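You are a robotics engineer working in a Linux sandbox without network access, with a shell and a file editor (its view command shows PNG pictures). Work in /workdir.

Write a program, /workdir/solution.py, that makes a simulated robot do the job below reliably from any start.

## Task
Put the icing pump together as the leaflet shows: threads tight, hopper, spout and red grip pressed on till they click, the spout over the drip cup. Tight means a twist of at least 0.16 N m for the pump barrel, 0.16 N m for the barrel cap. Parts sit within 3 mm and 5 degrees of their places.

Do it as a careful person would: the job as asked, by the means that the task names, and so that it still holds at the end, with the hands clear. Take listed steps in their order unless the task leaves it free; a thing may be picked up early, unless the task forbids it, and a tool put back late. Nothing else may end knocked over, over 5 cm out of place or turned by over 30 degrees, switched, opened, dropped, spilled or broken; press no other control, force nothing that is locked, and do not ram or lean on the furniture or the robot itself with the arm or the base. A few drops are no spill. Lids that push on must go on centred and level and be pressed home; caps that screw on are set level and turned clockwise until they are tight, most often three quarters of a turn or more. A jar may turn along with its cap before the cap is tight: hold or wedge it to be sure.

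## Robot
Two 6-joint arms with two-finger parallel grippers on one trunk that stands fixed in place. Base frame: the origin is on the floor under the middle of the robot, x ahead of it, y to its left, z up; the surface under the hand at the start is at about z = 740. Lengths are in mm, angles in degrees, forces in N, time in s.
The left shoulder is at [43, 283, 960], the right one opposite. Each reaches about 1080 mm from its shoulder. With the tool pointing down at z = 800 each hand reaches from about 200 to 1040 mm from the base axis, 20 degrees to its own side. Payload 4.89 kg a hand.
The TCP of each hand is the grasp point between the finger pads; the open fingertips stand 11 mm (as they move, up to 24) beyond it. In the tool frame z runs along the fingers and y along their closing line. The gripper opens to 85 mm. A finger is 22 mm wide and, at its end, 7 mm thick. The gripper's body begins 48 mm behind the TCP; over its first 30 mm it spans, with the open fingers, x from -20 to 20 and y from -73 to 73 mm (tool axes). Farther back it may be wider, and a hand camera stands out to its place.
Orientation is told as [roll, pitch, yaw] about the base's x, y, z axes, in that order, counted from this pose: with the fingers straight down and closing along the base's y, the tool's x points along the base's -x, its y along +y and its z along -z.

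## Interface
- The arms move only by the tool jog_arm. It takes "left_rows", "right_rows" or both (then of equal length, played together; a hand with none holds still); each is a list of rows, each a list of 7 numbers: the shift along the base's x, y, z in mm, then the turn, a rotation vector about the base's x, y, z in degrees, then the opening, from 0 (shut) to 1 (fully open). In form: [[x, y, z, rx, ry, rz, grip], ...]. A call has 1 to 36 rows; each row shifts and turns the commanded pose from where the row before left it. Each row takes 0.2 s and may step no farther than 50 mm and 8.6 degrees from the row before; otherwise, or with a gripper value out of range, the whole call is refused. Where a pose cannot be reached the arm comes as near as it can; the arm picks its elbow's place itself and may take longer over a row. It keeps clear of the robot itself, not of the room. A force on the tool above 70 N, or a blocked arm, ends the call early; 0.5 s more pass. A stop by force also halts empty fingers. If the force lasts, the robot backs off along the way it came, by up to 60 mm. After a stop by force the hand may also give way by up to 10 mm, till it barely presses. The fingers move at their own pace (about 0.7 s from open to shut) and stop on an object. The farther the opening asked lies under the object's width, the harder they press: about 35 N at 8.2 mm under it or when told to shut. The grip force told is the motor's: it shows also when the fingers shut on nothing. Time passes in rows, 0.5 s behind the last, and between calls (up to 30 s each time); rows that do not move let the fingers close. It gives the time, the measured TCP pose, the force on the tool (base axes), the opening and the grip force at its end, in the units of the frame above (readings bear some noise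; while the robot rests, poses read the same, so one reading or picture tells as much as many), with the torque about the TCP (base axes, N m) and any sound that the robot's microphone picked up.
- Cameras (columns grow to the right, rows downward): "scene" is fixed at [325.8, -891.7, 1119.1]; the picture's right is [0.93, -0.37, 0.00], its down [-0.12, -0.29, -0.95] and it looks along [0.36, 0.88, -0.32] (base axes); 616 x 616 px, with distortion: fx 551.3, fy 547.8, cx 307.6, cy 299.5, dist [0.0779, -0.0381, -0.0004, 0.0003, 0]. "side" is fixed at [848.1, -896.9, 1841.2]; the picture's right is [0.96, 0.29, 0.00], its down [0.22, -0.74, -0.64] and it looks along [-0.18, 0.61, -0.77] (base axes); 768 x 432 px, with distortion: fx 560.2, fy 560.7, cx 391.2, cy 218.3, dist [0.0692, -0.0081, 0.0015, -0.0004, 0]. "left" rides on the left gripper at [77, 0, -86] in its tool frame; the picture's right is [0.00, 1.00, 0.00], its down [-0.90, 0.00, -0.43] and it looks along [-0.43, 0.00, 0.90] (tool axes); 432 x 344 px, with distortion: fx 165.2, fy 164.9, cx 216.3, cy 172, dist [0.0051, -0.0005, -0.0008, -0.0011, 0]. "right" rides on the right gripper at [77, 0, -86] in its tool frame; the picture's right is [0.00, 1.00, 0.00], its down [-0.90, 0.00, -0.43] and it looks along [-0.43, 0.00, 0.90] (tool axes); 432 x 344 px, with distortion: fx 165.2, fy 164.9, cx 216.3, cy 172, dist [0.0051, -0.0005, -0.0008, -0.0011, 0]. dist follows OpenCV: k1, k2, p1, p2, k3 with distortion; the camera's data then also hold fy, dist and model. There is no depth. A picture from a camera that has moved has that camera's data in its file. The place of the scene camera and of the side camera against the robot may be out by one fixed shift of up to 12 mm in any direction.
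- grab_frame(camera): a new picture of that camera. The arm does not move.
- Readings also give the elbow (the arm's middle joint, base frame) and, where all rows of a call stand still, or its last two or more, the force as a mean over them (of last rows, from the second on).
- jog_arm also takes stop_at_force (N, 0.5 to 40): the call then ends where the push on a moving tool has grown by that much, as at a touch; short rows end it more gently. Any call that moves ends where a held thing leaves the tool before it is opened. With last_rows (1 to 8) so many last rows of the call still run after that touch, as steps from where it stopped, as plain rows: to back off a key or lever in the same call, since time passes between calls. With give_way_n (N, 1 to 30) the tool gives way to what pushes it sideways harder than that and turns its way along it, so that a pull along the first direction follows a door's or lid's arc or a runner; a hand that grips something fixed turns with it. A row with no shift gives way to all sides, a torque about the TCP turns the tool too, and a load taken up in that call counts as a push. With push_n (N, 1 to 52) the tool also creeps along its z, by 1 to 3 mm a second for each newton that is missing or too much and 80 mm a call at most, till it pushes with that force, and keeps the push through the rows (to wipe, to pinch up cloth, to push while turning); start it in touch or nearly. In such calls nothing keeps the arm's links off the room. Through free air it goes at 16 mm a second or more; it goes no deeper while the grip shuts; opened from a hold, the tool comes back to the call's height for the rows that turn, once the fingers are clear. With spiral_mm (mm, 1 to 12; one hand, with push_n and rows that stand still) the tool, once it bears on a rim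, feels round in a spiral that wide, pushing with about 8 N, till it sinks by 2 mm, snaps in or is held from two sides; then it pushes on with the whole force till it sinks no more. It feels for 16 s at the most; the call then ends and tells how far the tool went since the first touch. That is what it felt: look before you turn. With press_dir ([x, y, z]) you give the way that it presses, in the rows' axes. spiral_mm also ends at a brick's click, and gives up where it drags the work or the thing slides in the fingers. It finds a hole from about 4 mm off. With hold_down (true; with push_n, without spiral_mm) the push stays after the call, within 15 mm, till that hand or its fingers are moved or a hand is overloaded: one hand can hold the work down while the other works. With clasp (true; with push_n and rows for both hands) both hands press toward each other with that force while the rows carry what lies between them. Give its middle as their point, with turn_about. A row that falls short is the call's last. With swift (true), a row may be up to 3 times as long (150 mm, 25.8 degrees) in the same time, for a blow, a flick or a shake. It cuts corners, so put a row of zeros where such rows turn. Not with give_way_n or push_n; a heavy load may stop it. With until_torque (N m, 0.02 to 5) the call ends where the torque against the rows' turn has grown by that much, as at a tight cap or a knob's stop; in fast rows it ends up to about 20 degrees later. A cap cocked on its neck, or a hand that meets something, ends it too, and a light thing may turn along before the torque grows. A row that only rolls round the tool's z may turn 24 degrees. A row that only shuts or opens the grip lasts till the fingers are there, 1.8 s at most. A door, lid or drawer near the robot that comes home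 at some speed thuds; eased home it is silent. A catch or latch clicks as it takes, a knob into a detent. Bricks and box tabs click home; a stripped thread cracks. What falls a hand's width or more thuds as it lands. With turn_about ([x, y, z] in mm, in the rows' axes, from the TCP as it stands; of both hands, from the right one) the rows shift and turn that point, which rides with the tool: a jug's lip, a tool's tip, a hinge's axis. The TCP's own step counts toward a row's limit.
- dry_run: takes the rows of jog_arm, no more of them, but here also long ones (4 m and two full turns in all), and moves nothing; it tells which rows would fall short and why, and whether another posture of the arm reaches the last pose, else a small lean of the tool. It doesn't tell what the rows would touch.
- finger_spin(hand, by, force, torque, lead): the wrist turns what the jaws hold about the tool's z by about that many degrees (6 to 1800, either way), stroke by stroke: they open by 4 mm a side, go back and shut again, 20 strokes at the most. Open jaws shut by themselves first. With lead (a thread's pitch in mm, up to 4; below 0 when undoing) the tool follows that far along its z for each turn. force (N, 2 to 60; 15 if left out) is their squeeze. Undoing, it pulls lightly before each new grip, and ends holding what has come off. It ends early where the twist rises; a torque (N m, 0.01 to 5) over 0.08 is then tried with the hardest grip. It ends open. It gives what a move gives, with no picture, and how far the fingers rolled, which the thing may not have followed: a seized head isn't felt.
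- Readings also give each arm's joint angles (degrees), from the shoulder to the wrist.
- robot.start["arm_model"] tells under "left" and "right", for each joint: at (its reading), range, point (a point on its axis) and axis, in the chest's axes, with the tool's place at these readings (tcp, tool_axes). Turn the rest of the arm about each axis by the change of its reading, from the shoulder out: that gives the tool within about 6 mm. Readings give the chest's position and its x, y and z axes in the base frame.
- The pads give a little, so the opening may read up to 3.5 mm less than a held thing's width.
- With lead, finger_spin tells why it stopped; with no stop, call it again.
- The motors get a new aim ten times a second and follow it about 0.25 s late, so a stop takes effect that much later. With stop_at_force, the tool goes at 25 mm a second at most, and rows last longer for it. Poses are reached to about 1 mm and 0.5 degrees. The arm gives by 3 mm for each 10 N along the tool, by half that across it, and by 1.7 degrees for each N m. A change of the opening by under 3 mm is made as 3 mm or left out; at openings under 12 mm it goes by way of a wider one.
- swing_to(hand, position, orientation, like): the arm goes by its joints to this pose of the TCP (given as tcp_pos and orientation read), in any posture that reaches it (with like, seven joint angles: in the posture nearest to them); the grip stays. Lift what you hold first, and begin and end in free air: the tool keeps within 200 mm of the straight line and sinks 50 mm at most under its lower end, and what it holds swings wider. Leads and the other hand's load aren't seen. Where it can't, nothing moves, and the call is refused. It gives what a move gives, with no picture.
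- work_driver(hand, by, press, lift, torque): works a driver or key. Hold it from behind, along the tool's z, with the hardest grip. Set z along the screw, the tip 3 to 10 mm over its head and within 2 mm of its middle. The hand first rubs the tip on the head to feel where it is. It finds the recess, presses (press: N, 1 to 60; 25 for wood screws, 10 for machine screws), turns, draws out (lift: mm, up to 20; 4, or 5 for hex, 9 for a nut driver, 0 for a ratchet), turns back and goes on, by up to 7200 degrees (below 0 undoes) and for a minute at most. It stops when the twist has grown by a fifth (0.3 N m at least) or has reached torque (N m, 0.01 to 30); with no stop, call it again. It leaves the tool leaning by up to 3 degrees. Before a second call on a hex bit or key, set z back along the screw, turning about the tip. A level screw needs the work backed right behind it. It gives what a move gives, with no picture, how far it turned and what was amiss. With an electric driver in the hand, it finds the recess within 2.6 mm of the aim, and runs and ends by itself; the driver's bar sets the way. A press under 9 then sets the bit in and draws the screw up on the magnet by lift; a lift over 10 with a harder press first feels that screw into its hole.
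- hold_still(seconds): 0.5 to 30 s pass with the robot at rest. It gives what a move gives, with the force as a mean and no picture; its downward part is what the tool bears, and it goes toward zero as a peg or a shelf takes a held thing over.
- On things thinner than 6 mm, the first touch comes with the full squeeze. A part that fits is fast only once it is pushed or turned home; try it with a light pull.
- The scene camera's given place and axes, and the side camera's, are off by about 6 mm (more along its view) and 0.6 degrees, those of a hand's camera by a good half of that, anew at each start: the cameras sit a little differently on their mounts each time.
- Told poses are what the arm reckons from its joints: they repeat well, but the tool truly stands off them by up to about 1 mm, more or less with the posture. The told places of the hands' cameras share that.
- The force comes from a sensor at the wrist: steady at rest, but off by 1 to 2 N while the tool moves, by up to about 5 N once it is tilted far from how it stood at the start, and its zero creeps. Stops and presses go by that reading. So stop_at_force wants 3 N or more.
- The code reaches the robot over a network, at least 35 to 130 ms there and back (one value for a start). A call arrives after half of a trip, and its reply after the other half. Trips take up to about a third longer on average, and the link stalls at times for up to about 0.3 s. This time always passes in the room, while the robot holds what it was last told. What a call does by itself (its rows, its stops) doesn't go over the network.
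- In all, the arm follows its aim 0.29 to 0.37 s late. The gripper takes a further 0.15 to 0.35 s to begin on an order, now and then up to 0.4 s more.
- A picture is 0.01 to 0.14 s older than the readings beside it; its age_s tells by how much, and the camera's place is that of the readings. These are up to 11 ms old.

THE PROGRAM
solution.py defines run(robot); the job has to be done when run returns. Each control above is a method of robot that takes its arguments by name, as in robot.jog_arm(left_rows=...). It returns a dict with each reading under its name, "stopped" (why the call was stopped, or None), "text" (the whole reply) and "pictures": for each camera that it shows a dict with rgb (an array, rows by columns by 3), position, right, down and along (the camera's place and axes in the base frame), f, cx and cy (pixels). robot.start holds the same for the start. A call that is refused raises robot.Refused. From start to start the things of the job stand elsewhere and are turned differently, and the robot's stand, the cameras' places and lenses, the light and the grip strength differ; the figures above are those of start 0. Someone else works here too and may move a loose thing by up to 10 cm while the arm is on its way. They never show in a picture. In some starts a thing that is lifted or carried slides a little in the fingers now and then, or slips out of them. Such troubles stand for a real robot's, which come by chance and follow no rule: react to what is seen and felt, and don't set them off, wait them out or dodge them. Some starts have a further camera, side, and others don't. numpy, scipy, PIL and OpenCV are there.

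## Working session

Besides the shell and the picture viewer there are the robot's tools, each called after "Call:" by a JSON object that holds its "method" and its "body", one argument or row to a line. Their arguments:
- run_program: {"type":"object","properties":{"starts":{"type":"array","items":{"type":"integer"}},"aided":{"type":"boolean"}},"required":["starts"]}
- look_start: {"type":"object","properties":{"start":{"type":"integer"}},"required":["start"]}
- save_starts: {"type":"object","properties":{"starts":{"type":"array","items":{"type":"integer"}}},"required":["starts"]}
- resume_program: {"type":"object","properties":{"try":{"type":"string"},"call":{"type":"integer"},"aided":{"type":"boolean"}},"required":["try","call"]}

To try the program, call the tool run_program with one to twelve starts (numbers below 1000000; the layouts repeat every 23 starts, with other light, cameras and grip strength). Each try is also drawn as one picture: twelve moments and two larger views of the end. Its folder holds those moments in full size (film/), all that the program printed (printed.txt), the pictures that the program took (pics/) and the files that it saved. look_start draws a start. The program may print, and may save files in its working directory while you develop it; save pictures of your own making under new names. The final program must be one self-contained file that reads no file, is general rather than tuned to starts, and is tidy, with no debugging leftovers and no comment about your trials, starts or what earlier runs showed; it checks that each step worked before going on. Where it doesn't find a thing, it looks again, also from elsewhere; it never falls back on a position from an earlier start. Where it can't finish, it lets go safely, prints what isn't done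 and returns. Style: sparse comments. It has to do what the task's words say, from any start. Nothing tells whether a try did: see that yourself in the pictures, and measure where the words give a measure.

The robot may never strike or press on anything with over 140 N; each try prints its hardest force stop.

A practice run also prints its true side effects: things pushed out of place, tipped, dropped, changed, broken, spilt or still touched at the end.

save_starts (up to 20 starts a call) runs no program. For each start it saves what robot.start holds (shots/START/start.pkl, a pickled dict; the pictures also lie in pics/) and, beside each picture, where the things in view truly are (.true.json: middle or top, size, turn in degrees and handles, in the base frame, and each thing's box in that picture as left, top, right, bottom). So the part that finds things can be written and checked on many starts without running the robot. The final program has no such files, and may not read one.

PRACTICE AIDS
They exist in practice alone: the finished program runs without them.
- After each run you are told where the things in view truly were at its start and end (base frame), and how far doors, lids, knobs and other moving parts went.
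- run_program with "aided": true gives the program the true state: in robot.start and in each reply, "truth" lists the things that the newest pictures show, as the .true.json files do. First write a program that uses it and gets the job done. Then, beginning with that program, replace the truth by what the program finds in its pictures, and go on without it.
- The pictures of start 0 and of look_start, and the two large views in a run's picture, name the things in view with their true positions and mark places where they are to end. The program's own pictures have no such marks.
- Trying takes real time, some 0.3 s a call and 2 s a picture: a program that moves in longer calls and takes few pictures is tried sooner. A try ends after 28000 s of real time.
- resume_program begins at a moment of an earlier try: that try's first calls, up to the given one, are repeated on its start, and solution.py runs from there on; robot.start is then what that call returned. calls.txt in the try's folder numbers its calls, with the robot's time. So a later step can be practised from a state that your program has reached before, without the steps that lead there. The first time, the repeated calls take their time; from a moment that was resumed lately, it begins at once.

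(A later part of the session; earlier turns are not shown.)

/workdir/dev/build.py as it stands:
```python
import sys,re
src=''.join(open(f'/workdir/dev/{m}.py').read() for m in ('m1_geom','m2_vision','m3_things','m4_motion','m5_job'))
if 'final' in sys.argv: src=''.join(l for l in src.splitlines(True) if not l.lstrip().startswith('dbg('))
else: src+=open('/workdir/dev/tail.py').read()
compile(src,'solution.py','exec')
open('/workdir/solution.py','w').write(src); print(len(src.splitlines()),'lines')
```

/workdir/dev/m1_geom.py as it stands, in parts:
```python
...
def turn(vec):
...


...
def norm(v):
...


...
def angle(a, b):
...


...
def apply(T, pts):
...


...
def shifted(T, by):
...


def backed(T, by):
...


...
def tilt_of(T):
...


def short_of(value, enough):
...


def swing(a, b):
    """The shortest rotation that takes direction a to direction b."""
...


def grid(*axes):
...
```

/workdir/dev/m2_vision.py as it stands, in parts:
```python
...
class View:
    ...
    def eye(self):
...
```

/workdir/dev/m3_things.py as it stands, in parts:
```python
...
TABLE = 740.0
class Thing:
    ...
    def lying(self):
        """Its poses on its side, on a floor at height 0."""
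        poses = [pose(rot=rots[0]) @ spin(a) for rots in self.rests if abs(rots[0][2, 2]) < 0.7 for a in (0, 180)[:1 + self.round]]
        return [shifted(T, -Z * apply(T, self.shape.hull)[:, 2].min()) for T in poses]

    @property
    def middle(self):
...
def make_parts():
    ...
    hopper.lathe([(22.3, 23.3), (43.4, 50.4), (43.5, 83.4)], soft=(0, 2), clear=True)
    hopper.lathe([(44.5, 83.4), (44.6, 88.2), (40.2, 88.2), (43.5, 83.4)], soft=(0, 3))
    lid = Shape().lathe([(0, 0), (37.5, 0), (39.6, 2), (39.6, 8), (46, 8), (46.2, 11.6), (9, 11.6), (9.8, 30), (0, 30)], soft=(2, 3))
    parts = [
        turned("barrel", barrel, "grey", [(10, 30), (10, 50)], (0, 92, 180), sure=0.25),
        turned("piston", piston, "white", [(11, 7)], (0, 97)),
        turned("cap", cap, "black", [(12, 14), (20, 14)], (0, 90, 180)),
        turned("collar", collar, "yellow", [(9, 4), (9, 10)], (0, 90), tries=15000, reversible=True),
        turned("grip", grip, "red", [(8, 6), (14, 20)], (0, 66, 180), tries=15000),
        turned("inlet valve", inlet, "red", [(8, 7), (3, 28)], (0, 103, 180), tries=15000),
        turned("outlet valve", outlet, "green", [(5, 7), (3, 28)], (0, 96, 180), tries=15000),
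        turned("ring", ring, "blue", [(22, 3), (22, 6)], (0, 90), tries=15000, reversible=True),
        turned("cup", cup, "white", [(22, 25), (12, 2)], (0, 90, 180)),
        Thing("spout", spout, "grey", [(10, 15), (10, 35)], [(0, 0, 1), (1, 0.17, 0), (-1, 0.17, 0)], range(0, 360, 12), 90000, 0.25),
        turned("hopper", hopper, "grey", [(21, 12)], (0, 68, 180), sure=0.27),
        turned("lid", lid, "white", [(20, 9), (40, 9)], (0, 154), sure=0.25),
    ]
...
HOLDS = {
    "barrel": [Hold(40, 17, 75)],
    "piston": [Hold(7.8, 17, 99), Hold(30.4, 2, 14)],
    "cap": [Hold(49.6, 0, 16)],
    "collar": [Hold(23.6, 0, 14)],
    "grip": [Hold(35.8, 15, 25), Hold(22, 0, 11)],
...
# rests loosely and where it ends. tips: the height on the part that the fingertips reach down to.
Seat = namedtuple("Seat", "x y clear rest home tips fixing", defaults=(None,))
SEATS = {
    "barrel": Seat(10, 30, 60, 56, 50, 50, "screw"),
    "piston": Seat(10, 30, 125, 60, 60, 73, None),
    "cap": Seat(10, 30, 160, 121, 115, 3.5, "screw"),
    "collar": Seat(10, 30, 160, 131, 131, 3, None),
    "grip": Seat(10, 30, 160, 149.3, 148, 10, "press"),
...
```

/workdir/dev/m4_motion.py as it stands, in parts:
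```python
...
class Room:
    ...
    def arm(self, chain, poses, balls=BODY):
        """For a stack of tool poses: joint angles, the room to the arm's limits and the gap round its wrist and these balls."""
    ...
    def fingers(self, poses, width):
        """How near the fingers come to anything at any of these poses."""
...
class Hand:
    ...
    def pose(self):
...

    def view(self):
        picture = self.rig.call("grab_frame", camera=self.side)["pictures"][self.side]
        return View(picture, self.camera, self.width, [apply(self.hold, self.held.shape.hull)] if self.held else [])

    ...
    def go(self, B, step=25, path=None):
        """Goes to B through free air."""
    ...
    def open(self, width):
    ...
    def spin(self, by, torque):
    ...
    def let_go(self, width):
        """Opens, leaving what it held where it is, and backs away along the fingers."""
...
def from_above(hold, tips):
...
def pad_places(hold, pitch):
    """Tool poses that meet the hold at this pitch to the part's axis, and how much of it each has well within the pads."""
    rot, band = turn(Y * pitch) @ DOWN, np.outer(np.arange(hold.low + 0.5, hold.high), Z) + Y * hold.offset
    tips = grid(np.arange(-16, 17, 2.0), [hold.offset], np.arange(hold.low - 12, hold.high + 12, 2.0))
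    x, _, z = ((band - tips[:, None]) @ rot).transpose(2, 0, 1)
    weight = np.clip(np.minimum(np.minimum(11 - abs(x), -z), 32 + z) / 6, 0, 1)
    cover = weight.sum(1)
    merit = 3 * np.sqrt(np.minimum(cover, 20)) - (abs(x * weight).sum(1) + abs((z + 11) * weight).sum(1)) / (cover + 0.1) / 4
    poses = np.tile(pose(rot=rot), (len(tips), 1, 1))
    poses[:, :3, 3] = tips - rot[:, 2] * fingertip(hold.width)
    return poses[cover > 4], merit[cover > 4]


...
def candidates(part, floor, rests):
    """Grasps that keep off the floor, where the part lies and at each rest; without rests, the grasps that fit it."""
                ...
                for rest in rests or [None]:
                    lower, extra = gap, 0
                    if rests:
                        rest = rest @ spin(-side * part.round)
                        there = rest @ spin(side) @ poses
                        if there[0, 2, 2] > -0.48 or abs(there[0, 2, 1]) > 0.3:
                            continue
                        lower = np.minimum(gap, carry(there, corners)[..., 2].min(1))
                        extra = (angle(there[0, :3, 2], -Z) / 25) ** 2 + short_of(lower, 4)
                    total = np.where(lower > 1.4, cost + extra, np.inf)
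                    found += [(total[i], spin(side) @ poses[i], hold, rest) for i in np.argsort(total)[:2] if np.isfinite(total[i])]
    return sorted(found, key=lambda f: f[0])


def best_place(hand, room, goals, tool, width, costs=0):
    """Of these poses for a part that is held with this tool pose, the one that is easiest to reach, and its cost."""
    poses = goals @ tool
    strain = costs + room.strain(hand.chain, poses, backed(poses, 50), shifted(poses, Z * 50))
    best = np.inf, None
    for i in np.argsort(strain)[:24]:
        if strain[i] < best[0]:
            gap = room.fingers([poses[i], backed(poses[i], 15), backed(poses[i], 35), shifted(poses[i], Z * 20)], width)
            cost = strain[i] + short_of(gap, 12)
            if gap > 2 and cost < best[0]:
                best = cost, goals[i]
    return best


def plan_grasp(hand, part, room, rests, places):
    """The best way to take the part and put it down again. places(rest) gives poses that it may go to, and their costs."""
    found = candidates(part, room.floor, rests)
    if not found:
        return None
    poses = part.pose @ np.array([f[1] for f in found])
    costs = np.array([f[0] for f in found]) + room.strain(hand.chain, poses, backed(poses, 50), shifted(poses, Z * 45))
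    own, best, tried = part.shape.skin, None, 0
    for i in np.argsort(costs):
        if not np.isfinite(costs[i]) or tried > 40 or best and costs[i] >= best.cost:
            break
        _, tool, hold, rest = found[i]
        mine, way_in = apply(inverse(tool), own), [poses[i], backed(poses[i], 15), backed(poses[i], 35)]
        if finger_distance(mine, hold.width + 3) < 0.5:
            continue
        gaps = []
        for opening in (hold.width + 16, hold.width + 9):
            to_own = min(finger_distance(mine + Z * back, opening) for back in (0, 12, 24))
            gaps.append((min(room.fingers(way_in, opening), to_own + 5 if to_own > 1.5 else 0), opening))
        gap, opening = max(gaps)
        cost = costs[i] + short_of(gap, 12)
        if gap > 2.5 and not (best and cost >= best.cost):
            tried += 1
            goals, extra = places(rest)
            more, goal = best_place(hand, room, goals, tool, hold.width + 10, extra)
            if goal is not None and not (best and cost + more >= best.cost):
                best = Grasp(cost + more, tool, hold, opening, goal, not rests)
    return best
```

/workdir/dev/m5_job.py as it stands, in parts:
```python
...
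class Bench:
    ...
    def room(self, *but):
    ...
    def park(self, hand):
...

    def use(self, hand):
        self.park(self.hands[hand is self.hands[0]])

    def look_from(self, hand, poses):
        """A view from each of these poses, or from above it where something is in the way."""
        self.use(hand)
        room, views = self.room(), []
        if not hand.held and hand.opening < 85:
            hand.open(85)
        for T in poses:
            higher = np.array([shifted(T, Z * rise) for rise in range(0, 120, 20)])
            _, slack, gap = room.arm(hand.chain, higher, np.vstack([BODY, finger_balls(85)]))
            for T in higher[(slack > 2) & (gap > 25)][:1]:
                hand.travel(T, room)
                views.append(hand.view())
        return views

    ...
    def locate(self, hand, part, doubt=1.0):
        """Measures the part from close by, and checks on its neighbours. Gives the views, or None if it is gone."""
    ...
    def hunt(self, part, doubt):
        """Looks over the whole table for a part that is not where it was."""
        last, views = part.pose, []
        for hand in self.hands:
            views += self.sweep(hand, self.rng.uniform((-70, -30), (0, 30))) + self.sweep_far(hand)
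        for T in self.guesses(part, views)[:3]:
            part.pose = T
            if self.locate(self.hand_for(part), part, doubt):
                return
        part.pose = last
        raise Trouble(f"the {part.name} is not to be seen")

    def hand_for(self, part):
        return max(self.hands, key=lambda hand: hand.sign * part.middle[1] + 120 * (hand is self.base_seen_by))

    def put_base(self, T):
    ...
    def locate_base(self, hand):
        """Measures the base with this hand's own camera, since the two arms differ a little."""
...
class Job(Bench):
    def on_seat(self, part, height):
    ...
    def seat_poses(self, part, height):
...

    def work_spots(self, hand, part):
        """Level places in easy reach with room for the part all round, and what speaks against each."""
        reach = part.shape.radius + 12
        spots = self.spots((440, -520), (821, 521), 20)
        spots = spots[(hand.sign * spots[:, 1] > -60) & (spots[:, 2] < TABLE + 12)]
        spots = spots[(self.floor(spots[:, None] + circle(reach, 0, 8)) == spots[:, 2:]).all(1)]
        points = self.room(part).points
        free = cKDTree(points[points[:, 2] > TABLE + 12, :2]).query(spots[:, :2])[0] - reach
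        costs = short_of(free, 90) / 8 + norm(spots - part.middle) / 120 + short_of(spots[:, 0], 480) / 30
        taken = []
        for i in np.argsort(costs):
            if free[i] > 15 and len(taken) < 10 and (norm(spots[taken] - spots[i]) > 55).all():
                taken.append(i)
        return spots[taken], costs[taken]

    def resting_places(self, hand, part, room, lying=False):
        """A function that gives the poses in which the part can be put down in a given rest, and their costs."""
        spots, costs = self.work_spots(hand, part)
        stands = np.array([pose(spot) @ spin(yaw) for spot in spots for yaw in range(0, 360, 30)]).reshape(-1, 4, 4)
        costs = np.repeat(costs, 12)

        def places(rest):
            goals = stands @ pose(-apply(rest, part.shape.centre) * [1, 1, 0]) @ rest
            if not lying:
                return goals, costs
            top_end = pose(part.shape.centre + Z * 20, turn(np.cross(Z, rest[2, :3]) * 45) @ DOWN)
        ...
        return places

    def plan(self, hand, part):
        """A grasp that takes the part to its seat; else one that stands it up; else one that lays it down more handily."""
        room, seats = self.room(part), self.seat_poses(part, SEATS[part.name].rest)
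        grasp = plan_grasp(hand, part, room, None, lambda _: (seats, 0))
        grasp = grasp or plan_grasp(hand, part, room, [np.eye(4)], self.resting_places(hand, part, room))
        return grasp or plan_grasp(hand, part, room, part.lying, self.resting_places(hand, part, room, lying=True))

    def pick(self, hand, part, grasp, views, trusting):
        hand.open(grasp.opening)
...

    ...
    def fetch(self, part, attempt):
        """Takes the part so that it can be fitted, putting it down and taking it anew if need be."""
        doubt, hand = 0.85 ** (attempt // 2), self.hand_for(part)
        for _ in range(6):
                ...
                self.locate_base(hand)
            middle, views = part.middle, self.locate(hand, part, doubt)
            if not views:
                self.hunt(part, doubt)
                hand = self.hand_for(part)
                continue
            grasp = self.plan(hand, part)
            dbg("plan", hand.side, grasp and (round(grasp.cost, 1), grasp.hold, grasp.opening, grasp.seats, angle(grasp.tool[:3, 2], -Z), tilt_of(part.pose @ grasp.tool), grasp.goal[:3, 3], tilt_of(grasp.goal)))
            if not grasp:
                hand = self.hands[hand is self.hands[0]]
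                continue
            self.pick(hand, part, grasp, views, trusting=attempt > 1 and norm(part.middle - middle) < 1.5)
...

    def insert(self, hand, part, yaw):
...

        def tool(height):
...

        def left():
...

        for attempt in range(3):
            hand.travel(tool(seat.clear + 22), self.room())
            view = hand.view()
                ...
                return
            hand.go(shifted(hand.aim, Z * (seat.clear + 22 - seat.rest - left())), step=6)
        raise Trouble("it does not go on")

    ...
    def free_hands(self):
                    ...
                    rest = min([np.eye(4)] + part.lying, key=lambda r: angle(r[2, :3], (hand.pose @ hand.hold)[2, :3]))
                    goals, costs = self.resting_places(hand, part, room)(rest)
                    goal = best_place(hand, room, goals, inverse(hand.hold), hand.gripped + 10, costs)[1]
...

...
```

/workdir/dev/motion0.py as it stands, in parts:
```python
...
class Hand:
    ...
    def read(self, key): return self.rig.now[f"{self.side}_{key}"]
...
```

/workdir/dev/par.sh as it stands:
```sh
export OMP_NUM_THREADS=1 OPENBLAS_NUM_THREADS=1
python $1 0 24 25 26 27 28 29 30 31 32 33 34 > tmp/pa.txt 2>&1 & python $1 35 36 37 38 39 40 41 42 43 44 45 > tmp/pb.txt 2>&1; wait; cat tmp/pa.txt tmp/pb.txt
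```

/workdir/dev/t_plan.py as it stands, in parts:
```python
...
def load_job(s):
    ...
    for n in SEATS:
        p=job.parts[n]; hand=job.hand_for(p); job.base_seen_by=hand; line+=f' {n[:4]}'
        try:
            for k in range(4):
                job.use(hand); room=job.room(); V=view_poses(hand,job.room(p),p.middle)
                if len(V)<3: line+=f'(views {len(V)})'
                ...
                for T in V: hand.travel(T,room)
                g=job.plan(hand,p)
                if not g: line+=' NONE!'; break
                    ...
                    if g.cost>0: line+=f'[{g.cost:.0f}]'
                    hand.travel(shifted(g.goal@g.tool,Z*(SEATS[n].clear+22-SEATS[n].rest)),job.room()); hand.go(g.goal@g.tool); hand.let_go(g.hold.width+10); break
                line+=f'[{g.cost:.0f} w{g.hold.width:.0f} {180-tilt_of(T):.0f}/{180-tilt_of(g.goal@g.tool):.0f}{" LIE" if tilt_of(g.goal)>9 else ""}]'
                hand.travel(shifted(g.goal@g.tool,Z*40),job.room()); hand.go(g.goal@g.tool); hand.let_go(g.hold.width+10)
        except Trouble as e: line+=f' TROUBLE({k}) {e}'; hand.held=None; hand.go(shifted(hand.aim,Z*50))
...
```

```bash
cd /workdir && python - <<'E'
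s=open('dev/m4_motion.py').read()
s=s.replace('''    tips = grid(np.arange(-16, 17, 2.0), [hold.offset], np.arange(hold.low - 12, hold.high + 12, 2.0))
''','''    step = 1.0 if len(band) < 17 else 2.0
    tips = grid(np.arange(-16, 17, step), [hold.offset], np.arange(hold.low - 12, hold.high + 12, step))
''').replace("return poses[cover > 4], merit[cover > 4]","return poses[cover > 2.5], merit[cover > 2.5]").replace("lower > 1.4","lower > 1.2")
open('dev/m4_motion.py','w').write(s)
s=open('dev/m3_things.py').read()
s=s.replace("(0, 66, 180), tries","(0, 66, 90, 180), tries")
open('dev/m3_things.py','w').write(s)
E
time bash dev/par.sh dev/t_plan.py
```

```text
0: barr[-4 w40 42/50] pist cap coll[5] grip inle outl ring cup spou[1 w36 36/55] hopp lid rows 2015 t 15
24: barr[2 w40 36/60] pist cap coll[11 w24 29/60] grip inle outl ring cup spou[10 w36 32/60] hopp lid rows 2139 t 16
  fix barrel
25: barr[5 w40 32/60] pist cap coll grip inle[1 w24 2/2 LIE][-1 w24 2/2 LIE][-1 w24 2/2 LIE][-1 w24 2/2 LIE] outl[0] ring cup spou[15 w36 57/55] hopp lid rows 2284 t 34
26: barr[-2 w40 19/60] pist cap coll grip inle outl ring cup spou[15 w36 44/60] hopp lid rows 1920 t 15
27: barr[-8 w40 2/3 LIE][-5 w40 47/45] pist cap[-3 w50 7/15] coll grip inle outl ring cup spou[-4 w36 48/40] hopp lid rows 2309 t 21
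28: barr[-2 w40 51/50] pist cap coll grip inle outl ring cup spou NONE! hopp lid rows 1834 t 16
29: barr[1 w40 42/50] pist cap coll[13 w24 35/55] grip inle outl ring cup spou[12 w36 39/55] hopp lid rows 2045 t 17
30: barr[11 w40 33/55] pist cap coll grip inle outl[0] ring cup spou[-3 w36 48/40] hopp lid rows 2018 t 16
31: barr[1 w40 33/60] pist cap coll[2 w24 0/0] grip inle outl ring cup spou[-3 w36 39/50] hopp lid rows 2057 t 18
32: barr[2 w40 42/50] pist cap coll grip inle[6 w24 3/2 LIE][-0 w24 2/2 LIE][-0 w24 2/2 LIE][-0 w24 2/2 LIE] outl ring cup spou[6 w36 35/55] hopp lid rows 2359 t 35
  fix spout
33: barr[5 w40 35/60] pist cap coll grip inle outl ring cup spou[10 w36 30/60] hopp lid rows 2006 t 17
34: barr[-8 w40 1/8 LIE][-5 w40 47/45] pist cap coll[2 w24 0/0] grip inle outl[0] ring[0] cup spou[4 w36 33/55] hopp lid rows 2238 t 19
35: barr[5 w40 36/60] pist cap coll[10 w24 26/60] grip inle outl ring cup spou[-2 w36 32/40] hopp lid rows 2153 t 17
36: barr[4 w40 7/3 LIE][-1 w40 47/45] pist cap coll grip inle outl[0] ring cup spou[-2 w36 46/45] hopp lid rows 1976 t 15
37: barr[4 w40 35/60] pist cap coll grip inle outl ring cup spou[8 w36 31/60] hopp lid rows 1915 t 17
38: barr[4 w40 31/60] pist cap coll[12 w24 26/60] grip inle outl ring cup spou[4 w36 35/55] hopp lid rows 2056 t 17
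39: barr[-9 w40 2/3 LIE][-4 w40 47/45] pist cap coll[10 w24 26/60] grip inle outl ring cup spou[-3 w36 49/40] hopp lid rows 2253 t 18
40: barr pist cap coll[13 w24 32/55] grip inle outl ring cup spou[7 w36 32/60] hopp lid rows 2031 t 16
  fix spout
41: barr[-2 w40 37/55] pist cap coll grip inle[0 w24 1/2 LIE][0 w24 2/2 LIE][0 w24 2/2 LIE][0 w24 2/2 LIE] outl ring cup spou[5 w36 35/55] hopp lid rows 2293 t 36
  fix spout
42: barr[13 w40 32/60] pist cap coll grip inle outl ring cup spou[-5 w36 0/0 LIE][-4 w36 35/55] hopp lid rows 2036 t 15
43: barr[1 w40 37/55] pist cap coll[1] grip[2 w36 55/35 LIE][3 w36 35/55] inle outl ring cup spou[-4 w36 1/10 LIE][-4 w36 40/50] hopp lid rows 2310 t 23
44: barr[22 w40 35/60] pist cap coll[12 w24 34/55] grip[-6 w36 20/20] inle[3] outl[2] ring cup[-12 w49 0/0][-12 w49 0/0][-12 w49 0/0][-12 w49 0/0] spou[8 w36 34/60] hopp lid rows 2544 t 27
  fix barrel
45: barr[6 w40 32/60] pist cap coll[1] grip inle[4 w24 3/2 LIE][1 w24 2/2 LIE][1 w24 2/2 LIE][1 w24 2/2 LIE] outl ring cup spou hopp lid rows 2145 t 28
real	4m0.896s
user	7m50.389s
sys	0m0.407s
```

```bash
cd /workdir && python - <<'E'
s=open('dev/m3_things.py').read()
s=s.replace('''        poses = [pose(rot=rots[0]) @ spin(a) for rots in self.rests if abs(rots[0][2, 2]) < 0.7 for a in (0, 180)[:1 + self.round]]
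        return [shifted(T, -Z * apply(T, self.shape.hull)[:, 2].min()) for T in poses]
''','''        rots = [rots[0] @ turn(Z * a) for rots in self.rests if abs(rots[0][2, 2]) < 0.7 for a in (0, 180)[:1 + self.round]]
        return [self.grounded(rot) for rot in rots]

    @cached_property
    def standing(self):
        """Its upright pose, and those that lean so little that it rights itself when it is let go."""
        skin = self.shape.skin
        weight = skin.mean(0)
        tipping = np.degrees(np.arctan2(norm(skin[skin[:, 2] < 0.5, :2]).max() - norm(weight[:2]), weight[2]))
        return [self.grounded(turn(Y * lean)) for lean in (0, 10, -10, 20, -20, 30, -30) if abs(lean) < 0.6 * tipping]

    def grounded(self, rot):
        return pose(-Z * (self.shape.hull @ rot[2]).min(), rot)
''')
open('dev/m3_things.py','w').write(s)
s=open('dev/m4_motion.py').read()
s=s.replace("extra = (angle(there[0, :3, 2], -Z) / 25) ** 2 + short_of(lower, 4)","extra = (angle(there[0, :3, 2], -Z) / 25) ** 2 + short_of(lower, 4) + min(tilt_of(rest), 40) / 3")
open('dev/m4_motion.py','w').write(s)
s=open('dev/m5_job.py').read()
s=s.replace("plan_grasp(hand, part, room, [np.eye(4)],","plan_grasp(hand, part, room, part.standing,")
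open('dev/m5_job.py','w').write(s)
s=open('dev/t_plan.py').read()
s=s.replace('''{" LIE" if tilt_of(g.goal)>9 else ""}]\'''','''{" LIE" if tilt_of(g.goal)>40 else " lean%.0f"%tilt_of(g.goal) if tilt_of(g.goal)>1 else ""}]\'''')
s=s.replace("hand.go(g.goal@g.tool); hand.let_go(g.hold.width+10)\n        except","hand.go(g.goal@g.tool); hand.let_go(g.hold.width+10)\n                if tilt_of(g.goal)<40: p.pose=pose([*p.pose[:2,3],job.floor(p.pose[None,:3,3])[0]],swing(p.pose[:3,2],Z)@p.pose[:3,:3])\n        except")
open('dev/t_plan.py','w').write(s)
E
cat > tmp/d1.py <<'E'
import sys; sys.argv=sys.argv[:1]
exec(open('/workdir/dev/t_plan.py').read())
job=load_job(28); 
for n,p in job.parts.items(): print(n,[round(tilt_of(T)) for T in p.standing], p.middle)
p=job.parts['spout']; hand=job.hand_for(p); print(p.pose, job.floor(p.middle[None]), job.boards[0].pose[:3,3], job.leaflet.pose[:3,3], job.base.pose[:3,3])
for r in (p.standing,p.lying):
  f=candidates(p,job.floor,r); print(len(f)); room=job.room(p)
  for c in f[:8]: T=p.pose@c[1]; print(c[0], c[2].width, angle(c[1][:3,2],-Z), 180-tilt_of(T), room.arm(hand.chain,T[None])[1:], room.fingers([T],c[2].width+9))
job=load_job(44); print(job.base.pose, job.leaflet.pose[:3,3], job.on_seat(job.parts['cup'],18)[:3,3])
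for n,p in job.parts.items(): print(n, p.middle)
E
python tmp/d1.py
```

```text
barrel [0, 10, 10] [ 656.41 -427.32  766.83]
piston [0, 10, 10] [ 714.26 -174.29  799.75]
cap [0, 10, 10, 20, 20, 30, 30] [ 817.1  -396.21  754.73]
collar [0, 10, 10, 20, 20, 30, 30] [ 538.02 -335.55  756.94]
grip [0, 10, 10, 20, 20] [ 552.31 -452.48  755.01]
inlet valve [0, 10, 10, 20, 20] [583.12 223.73 768.85]
outlet valve [0, 10, 10] [680.2  215.51 768.85]
ring [0, 10, 10, 20, 20, 30, 30] [664.05 325.37 754.28]
cup [0, 10, 10, 20, 20, 30, 30] [741.31 246.57 765.04]
spout [0] [ 822.8  -302.02  758.34]
hopper [0, 10, 10] [749.15 399.87 794.08]
lid [0, 10, 10, 20, 20, 30, 30] [554.73 383.59 764.99]
[[   0.16   -0.53    0.83  774.2 ]
 [   0.25   -0.79   -0.55 -305.67]
 [   0.95    0.3     0.01  767.24]
 [   0.      0.      0.      1.  ]] [740.] [ 676.11 -280.08  740.  ] [946.39  60.42 740.  ] [582.54  45.88 740.  ]
84
-4.497480520006827 35.8 45.00000000000001 44.346441872958536 (array([0.77]), array([23.35])) 0.0
-4.497480520006602 35.8 45.00000000000001 44.346441872958536 (array([0.77]), array([35.88])) 0.0
-4.478581366043952 35.8 45.00000000000001 44.346441872958536 (array([1.62]), array([37.54])) 0.0
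-4.478581366043952 35.8 45.00000000000001 44.346441872958536 (array([1.62]), array([23.33])) 0.0
-4.420515999831294 35.8 29.999999999999993 59.34644187295855 (array([-25.89]), array([1.97])) 0.0
-4.420515999831294 35.8 29.999999999999993 59.34644187295855 (array([-25.89]), array([-12.34])) 0.0
-4.417300105000366 35.8 34.999999999999986 54.34644187295855 (array([-15.31]), array([0.23])) 0.0
-4.417300105000366 35.8 34.999999999999986 54.34644187295855 (array([-14.45]), array([0.2])) 0.0
196
2.7205911108495897 35.8 89.99999999999999 0.6535581270412933 (array([66.33]), array([65.86])) 0.0
2.7205911108495897 35.8 89.99999999999999 0.6535581270412933 (array([65.84]), array([69.26])) 0.0
2.7205911108495897 35.8 89.99999999999999 0.6535581270412933 (array([26.1]), array([73.39])) 0.0
2.7205911108495897 35.8 89.99999999999999 0.6535581270412933 (array([26.42]), array([73.56])) 0.0
3.120525078846569 35.8 85.0 4.346441872958394 (array([65.06]), array([72.83])) 0.0
3.120525078846569 35.8 85.0 4.346441872958394 (array([64.89]), array([72.98])) 0.0
3.1205250788465833 35.8 85.0 4.346441872958479 (array([25.42]), array([72.96])) 0.0
3.1205250788465833 35.8 85.0 4.346441872958479 (array([25.34]), array([72.98])) 0.0
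[[  0.99  -0.16  -0.   731.89]
 [  0.16   0.99  -0.   -63.5 ]
 [  0.     0.     1.   740.  ]
 [  0.     0.     0.     1.  ]] [1034.24 -102.77  740.  ] [823.07 -95.55 758.01]
barrel [ 932.99 -515.88  760.38]
piston [ 734.61 -284.84  799.75]
cap [ 872.83 -370.05  757.94]
collar [ 596.58 -419.11  750.73]
grip [ 994.72 -376.07  755.  ]
inlet valve [930.77 214.49 758.84]
outlet valve [714.13 211.84 768.85]
ring [729.86 118.17 754.27]
cup [823.55 122.43 765.03]
spout [ 863.07 -572.55  751.98]
hopper [761.27 336.73 794.21]
lid [621.98 239.08 761.22]
```

```bash
cd /workdir && python - <<'E'
s=open('dev/m4_motion.py').read()
s=s.replace('''                    found += [(total[i], spin(side) @ poses[i], hold, rest) for i in np.argsort(total)[:2] if np.isfinite(total[i])]
''','''                    order = np.argsort(total)[:np.isfinite(total).sum()]
                    order = order[np.unique(poses[order, 2, 3] // (6 if rests else 0.5), return_index=True)[1]]
                    found += [(total[i], spin(side) @ poses[i], hold, rest) for i in order]
''')
s=s.replace("    return sorted(found, key=lambda f: f[0])\n","    return found\n")
s=s.replace('''def best_place(hand, room, goals, tool, width, costs=0):''','''def best_place(hand, room, goals, tool, width, costs=0, lift=50):''')
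s=s.replace("backed(poses, 50), shifted(poses, Z * 50))\n    best = np.inf","backed(poses, 50), shifted(poses, Z * lift))\n    best = np.inf")
s=s.replace("def plan_grasp(hand, part, room, rests, places):","def plan_grasp(hand, part, room, rests, places, lift=50):").replace("hold.width + 10, extra)","hold.width + 10, extra, lift)")
s=s.replace('''    def view(self):''','''    def distance(self, points):
        return norm((points - self.chain.points[0])[..., :2])

    def view(self):''')
open('dev/m4_motion.py','w').write(s)
s=open('dev/m5_job.py').read()
s=s.replace('''    def hand_for(self, part):
        return max(self.hands, key=lambda hand: hand.sign * part.middle[1] + 120 * (hand is self.base_seen_by))
''','''    def nearest(self, part):
        return min(self.hands, key=lambda hand: hand.distance(part.middle))
''').replace("self.locate(self.hand_for(part), part, doubt)","self.locate(self.nearest(part), part, doubt)")
s=s.replace('''    def work_spots(self, hand, part):
        """Level places in easy reach with room for the part all round, and what speaks against each."""
        reach = part.shape.radius + 12
        spots = self.spots((440, -520), (821, 521), 20)
        spots = spots[(hand.sign * spots[:, 1] > -60) & (spots[:, 2] < TABLE + 12)]
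''','''    def fitter(self, part):
        """Of the hands that can reach the part's seat, the one that suits best."""
        seat, hold, room = SEATS[part.name], HOLDS[part.name][0], self.room(part)
        seats, tools = self.seat_poses(part, seat.rest), [spin(side) @ from_above(hold, seat.tips + 2) for side in hold.sides or [0]]

        def cost(hand):
            strain = min(best_place(hand, room, seats, tool, hold.width + 10, lift=seat.lift)[0] for tool in tools)
            return min(strain, 100) * 15 + hand.distance(part.middle) - 100 * (hand is self.base_seen_by)
        return min(self.hands, key=cost)

    def work_spots(self, hands, part):
        """Level places in easy reach of these hands with room for the part all round, and what speaks against each."""
        reach = part.shape.radius + 12
        spots = self.spots((440, -520), (821, 521), 20)
        spots = spots[(np.max([hand.distance(spots) for hand in hands], 0) < 760) & (spots[:, 2] < TABLE + 12)]
''')
s=s.replace('''    def resting_places(self, hand, part, room, lying=False):''','''    def resting_places(self, hand, fitter, part, room, lying=False):''').replace("self.work_spots(hand, part)","self.work_spots((hand, fitter), part)")
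a=s.index("    def plan(self"); b=s.index("    def pick(self")
s=s[:a]+'''    def plan(self, hand, fitter, part):
        """A grasp that takes the part to its seat; else one that stands it up; else one that lays it down more handily."""
        seat, room = SEATS[part.name], self.room(part)
        seats = self.seat_poses(part, seat.rest)
        return (hand is fitter and plan_grasp(hand, part, room, None, lambda _: (seats, 0), seat.lift)
                or plan_grasp(hand, part, room, part.standing, self.resting_places(hand, fitter, part, room))
                or plan_grasp(hand, part, room, part.lying, self.resting_places(hand, fitter, part, room, lying=True)))

'''+s[b:]
a=s.index("        doubt, hand = 0.85"); b=s.index("            middle, views = part.middle, self.locate")
s=s[:a]+'''        doubt, fitter, unable = 0.85 ** (attempt // 2), self.fitter(part), None
        for _ in range(6):
            handy = fitter.distance(part.middle) < (800 if tilt_of(part.pose) < 30 else 700)
            hand = self.other(unable) if unable else fitter if handy else self.nearest(part)
            if hand is fitter and self.base_seen_by is not hand:
                self.locate_base(hand)
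'''+s[b:]
s=s.replace('''                hand = self.hand_for(part)
''','').replace("grasp = self.plan(hand, part)","grasp = self.plan(hand, fitter, part)").replace('''            if not grasp:
                hand = self.hands[hand is self.hands[0]]
''','''            unable = not grasp and hand
            if unable:
''').replace('''    def use(self, hand):
        self.park(self.hands[hand is self.hands[0]])
''','''    def other(self, hand):
        return self.hands[hand is self.hands[0]]
''').replace("        self.use(hand)\n","        self.park(self.other(hand))\n").replace("self.resting_places(hand, part, room)(rest)","self.resting_places(hand, hand, part, room)(rest)")
s=s.replace("tool(seat.clear + 22)","tool(seat.rest + seat.lift)").replace("(seat.clear + 22 - seat.rest - left())","(seat.lift - left())")
open('dev/m5_job.py','w').write(s)
s=open('dev/m3_things.py').read()
s=s.replace('''Seat = namedtuple("Seat", "x y clear rest home tips fixing", defaults=(None,))
''','''class Seat(namedtuple("Seat", "x y clear rest home tips fixing")):
    @property
    def lift(self):
        return self.clear + 22 - self.rest


''')
open('dev/m3_things.py','w').write(s)
s=open('dev/t_plan.py').read()
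s=s.replace("hand=job.hand_for(p); job.base_seen_by=hand; line+=f' {n[:4]}'","hand=fitter=job.fitter(p); job.base_seen_by=hand; line+=f' {n[:4]}'")
s=s.replace("job.use(hand);","hand=fitter if fitter.distance(p.middle) < (800 if tilt_of(p.pose) < 30 else 700) else job.nearest(p); line+=hand.side[0].upper(); job.park(job.other(hand));").replace("job.plan(hand,p)","job.plan(hand,fitter,p)")
open('dev/t_plan.py','w').write(s)
E
time bash dev/par.sh dev/t_plan.py
```

```text
0: barrR[-4 w40 42/50]R pistR capR collR[4] gripR inleL outlL ringL cupL spouR[1 w36 36/55]R hoppL lidL rows 2046 t 20
24: barrR[2 w40 36/60]R pistR capR collR[7 w24 14/55 lean20]R gripR inleL outlL ringL cupL spouR[10 w36 32/60]R hoppL lidL rows 2074 t 19
  fix barrel
25: barrR[-0 w40 32/60]R pistR capR collR gripR inleL[15 w24 2/2 LIE]L[11 w24 28/55 lean20]L outlL[0] ringL cupL spouR[10 w36 57/55]R[0] hoppL lidL rows 2175 t 25
26: barrR[-2 w40 19/60]R pistR capR collR gripR inleL outlL ringL cupL spouR[15 w36 44/60]R hoppL lidL rows 1924 t 17
27: barrR[6 w40 2/3 LIE]R[-5 w40 47/45]R pistR capR[-3 w50 7/15]R collR gripR inleL outlL ringL cupL spouR[-4 w36 48/40]R hoppL lidL rows 2299 t 27
28: barrR[-2 w40 51/50]R pistR capR collR gripR inleL outlL ringL cupL spouR[16 w36 6/9 LIE]R[-4 w36 40/50]R hoppL lidL rows 2222 t 26
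29: barrR[-1 w40 42/50]R pistR capR collR[10 w24 15/55 lean20]R gripR inleL outlL ringL cupL spouR[11 w36 39/55]R hoppL lidL rows 2053 t 22
30: barrR[6 w40 33/45 lean10]R pistR capR collR gripR inleL outlL[0] ringL cupL spouR[-3 w36 48/40]R hoppL lidL rows 2016 t 21
31: barrR[0 w40 33/60]R pistR capR collR[2 w24 20/20]R gripR inleL outlL ringL cupL spouR[-3 w36 39/50]R hoppL lidL rows 2069 t 24
32: barrR[-2 w40 42/40 lean10]R pistR capR collR gripR inleL[21 w13 22/60 lean20]L outlL ringL cupL spouR[1 w36 30/60]R hoppL lidL rows 2138 t 22
  fix spout
33: barrR[3 w40 30/55 lean10]R pistR capR collR gripR inleL outlL ringL cupL spouR[5 w36 30/60]R hoppL lidL rows 2023 t 21
34: barrR[5 w40 1/8 LIE]R[-5 w40 47/45]R pistR capR collR[2 w24 20/20]R gripR inleL outlL[0] ringL cupL spouR[4 w36 33/55]R hoppL lidL rows 2208 t 27
35: barrR[5 w40 36/60]R pistR capR collR[8 w24 21/55 lean10]R gripR inleL outlL ringL cupL spouR[-4 w36 42/30]R hoppL lidL rows 2157 t 23
36: barrR[26 w40 23/60 lean10]R pistR capR collR gripR inleL outlL[0] ringL cupL spouR[-2 w36 36/55]R hoppL lidL rows 1934 t 20
37: barrR[4 w40 39/55]R pistR capR collR gripR inleL outlL ringL cupL spouR[8 w36 31/60]R hoppL lidL rows 1883 t 19
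38: barrR[2 w40 21/60 lean10]R pistR capR collR[7 w24 11/55 lean20]R gripR inleL outlL ringL cupL spouR[2 w36 40/50]R hoppL lidL rows 2108 t 19
39: barrR[8 w40 23/60 lean10]R pistR capR collR[6 w24 16/50 lean20]R gripR inleL outlL ringL cupL spouR[-3 w36 49/40]R hoppL lidL rows 2122 t 20
40: barrR pistR capR collR[7 w24 12/55 lean20]R gripR inleL outlL ringL cupL spouR[7 w36 32/60]R hoppL lidL rows 1983 t 20
  fix spout
41: barrR[-2 w40 37/55]R pistR capR collR gripR inleL[13 w24 29/55 lean20]L outlL ringL cupL spouR[0 w36 30/60]R hoppL lidL rows 2087 t 22
  fix spout
42: barrR[12 w40 22/60 lean10]R pistR capR collR gripR inleL outlL ringL cupL spouR[15 w36 30/60]R hoppL lidL rows 1893 t 20
43: barrR[-4 w40 42/50]R pistR capR collR[0] gripR[18 w22 30/60 LIE]R[-2 w36 50/40]R inleL outlL ringL cupL spouR[6 w36 1/10 LIE]R[-5 w36 45/45]R hoppL lidL rows 2282 t 33
44: barrR[11 w40 26/60 lean10]R pistR capR collR[9 w24 24/55 lean10]R gripR[-6 w36 20/20]R inleL[3] outlL[2] ringL cupL[-9 w49 0/0]R spouR[8 w36 34/60]R hoppL lidL rows 2258 t 32
  fix barrel
45: barrR[2 w40 32/60]R pistR capR collR[0] gripR inleL[17 w24 3/2 LIE]L[12 w24 58/25 lean20]L outlL ringL cupL spouR hoppL lidL rows 2083 t 24
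real	4m33.089s
user	8m42.965s
sys	0m0.548s
```

```bash
cd /workdir
python dev/build.py
```

```text
1572 lines
```

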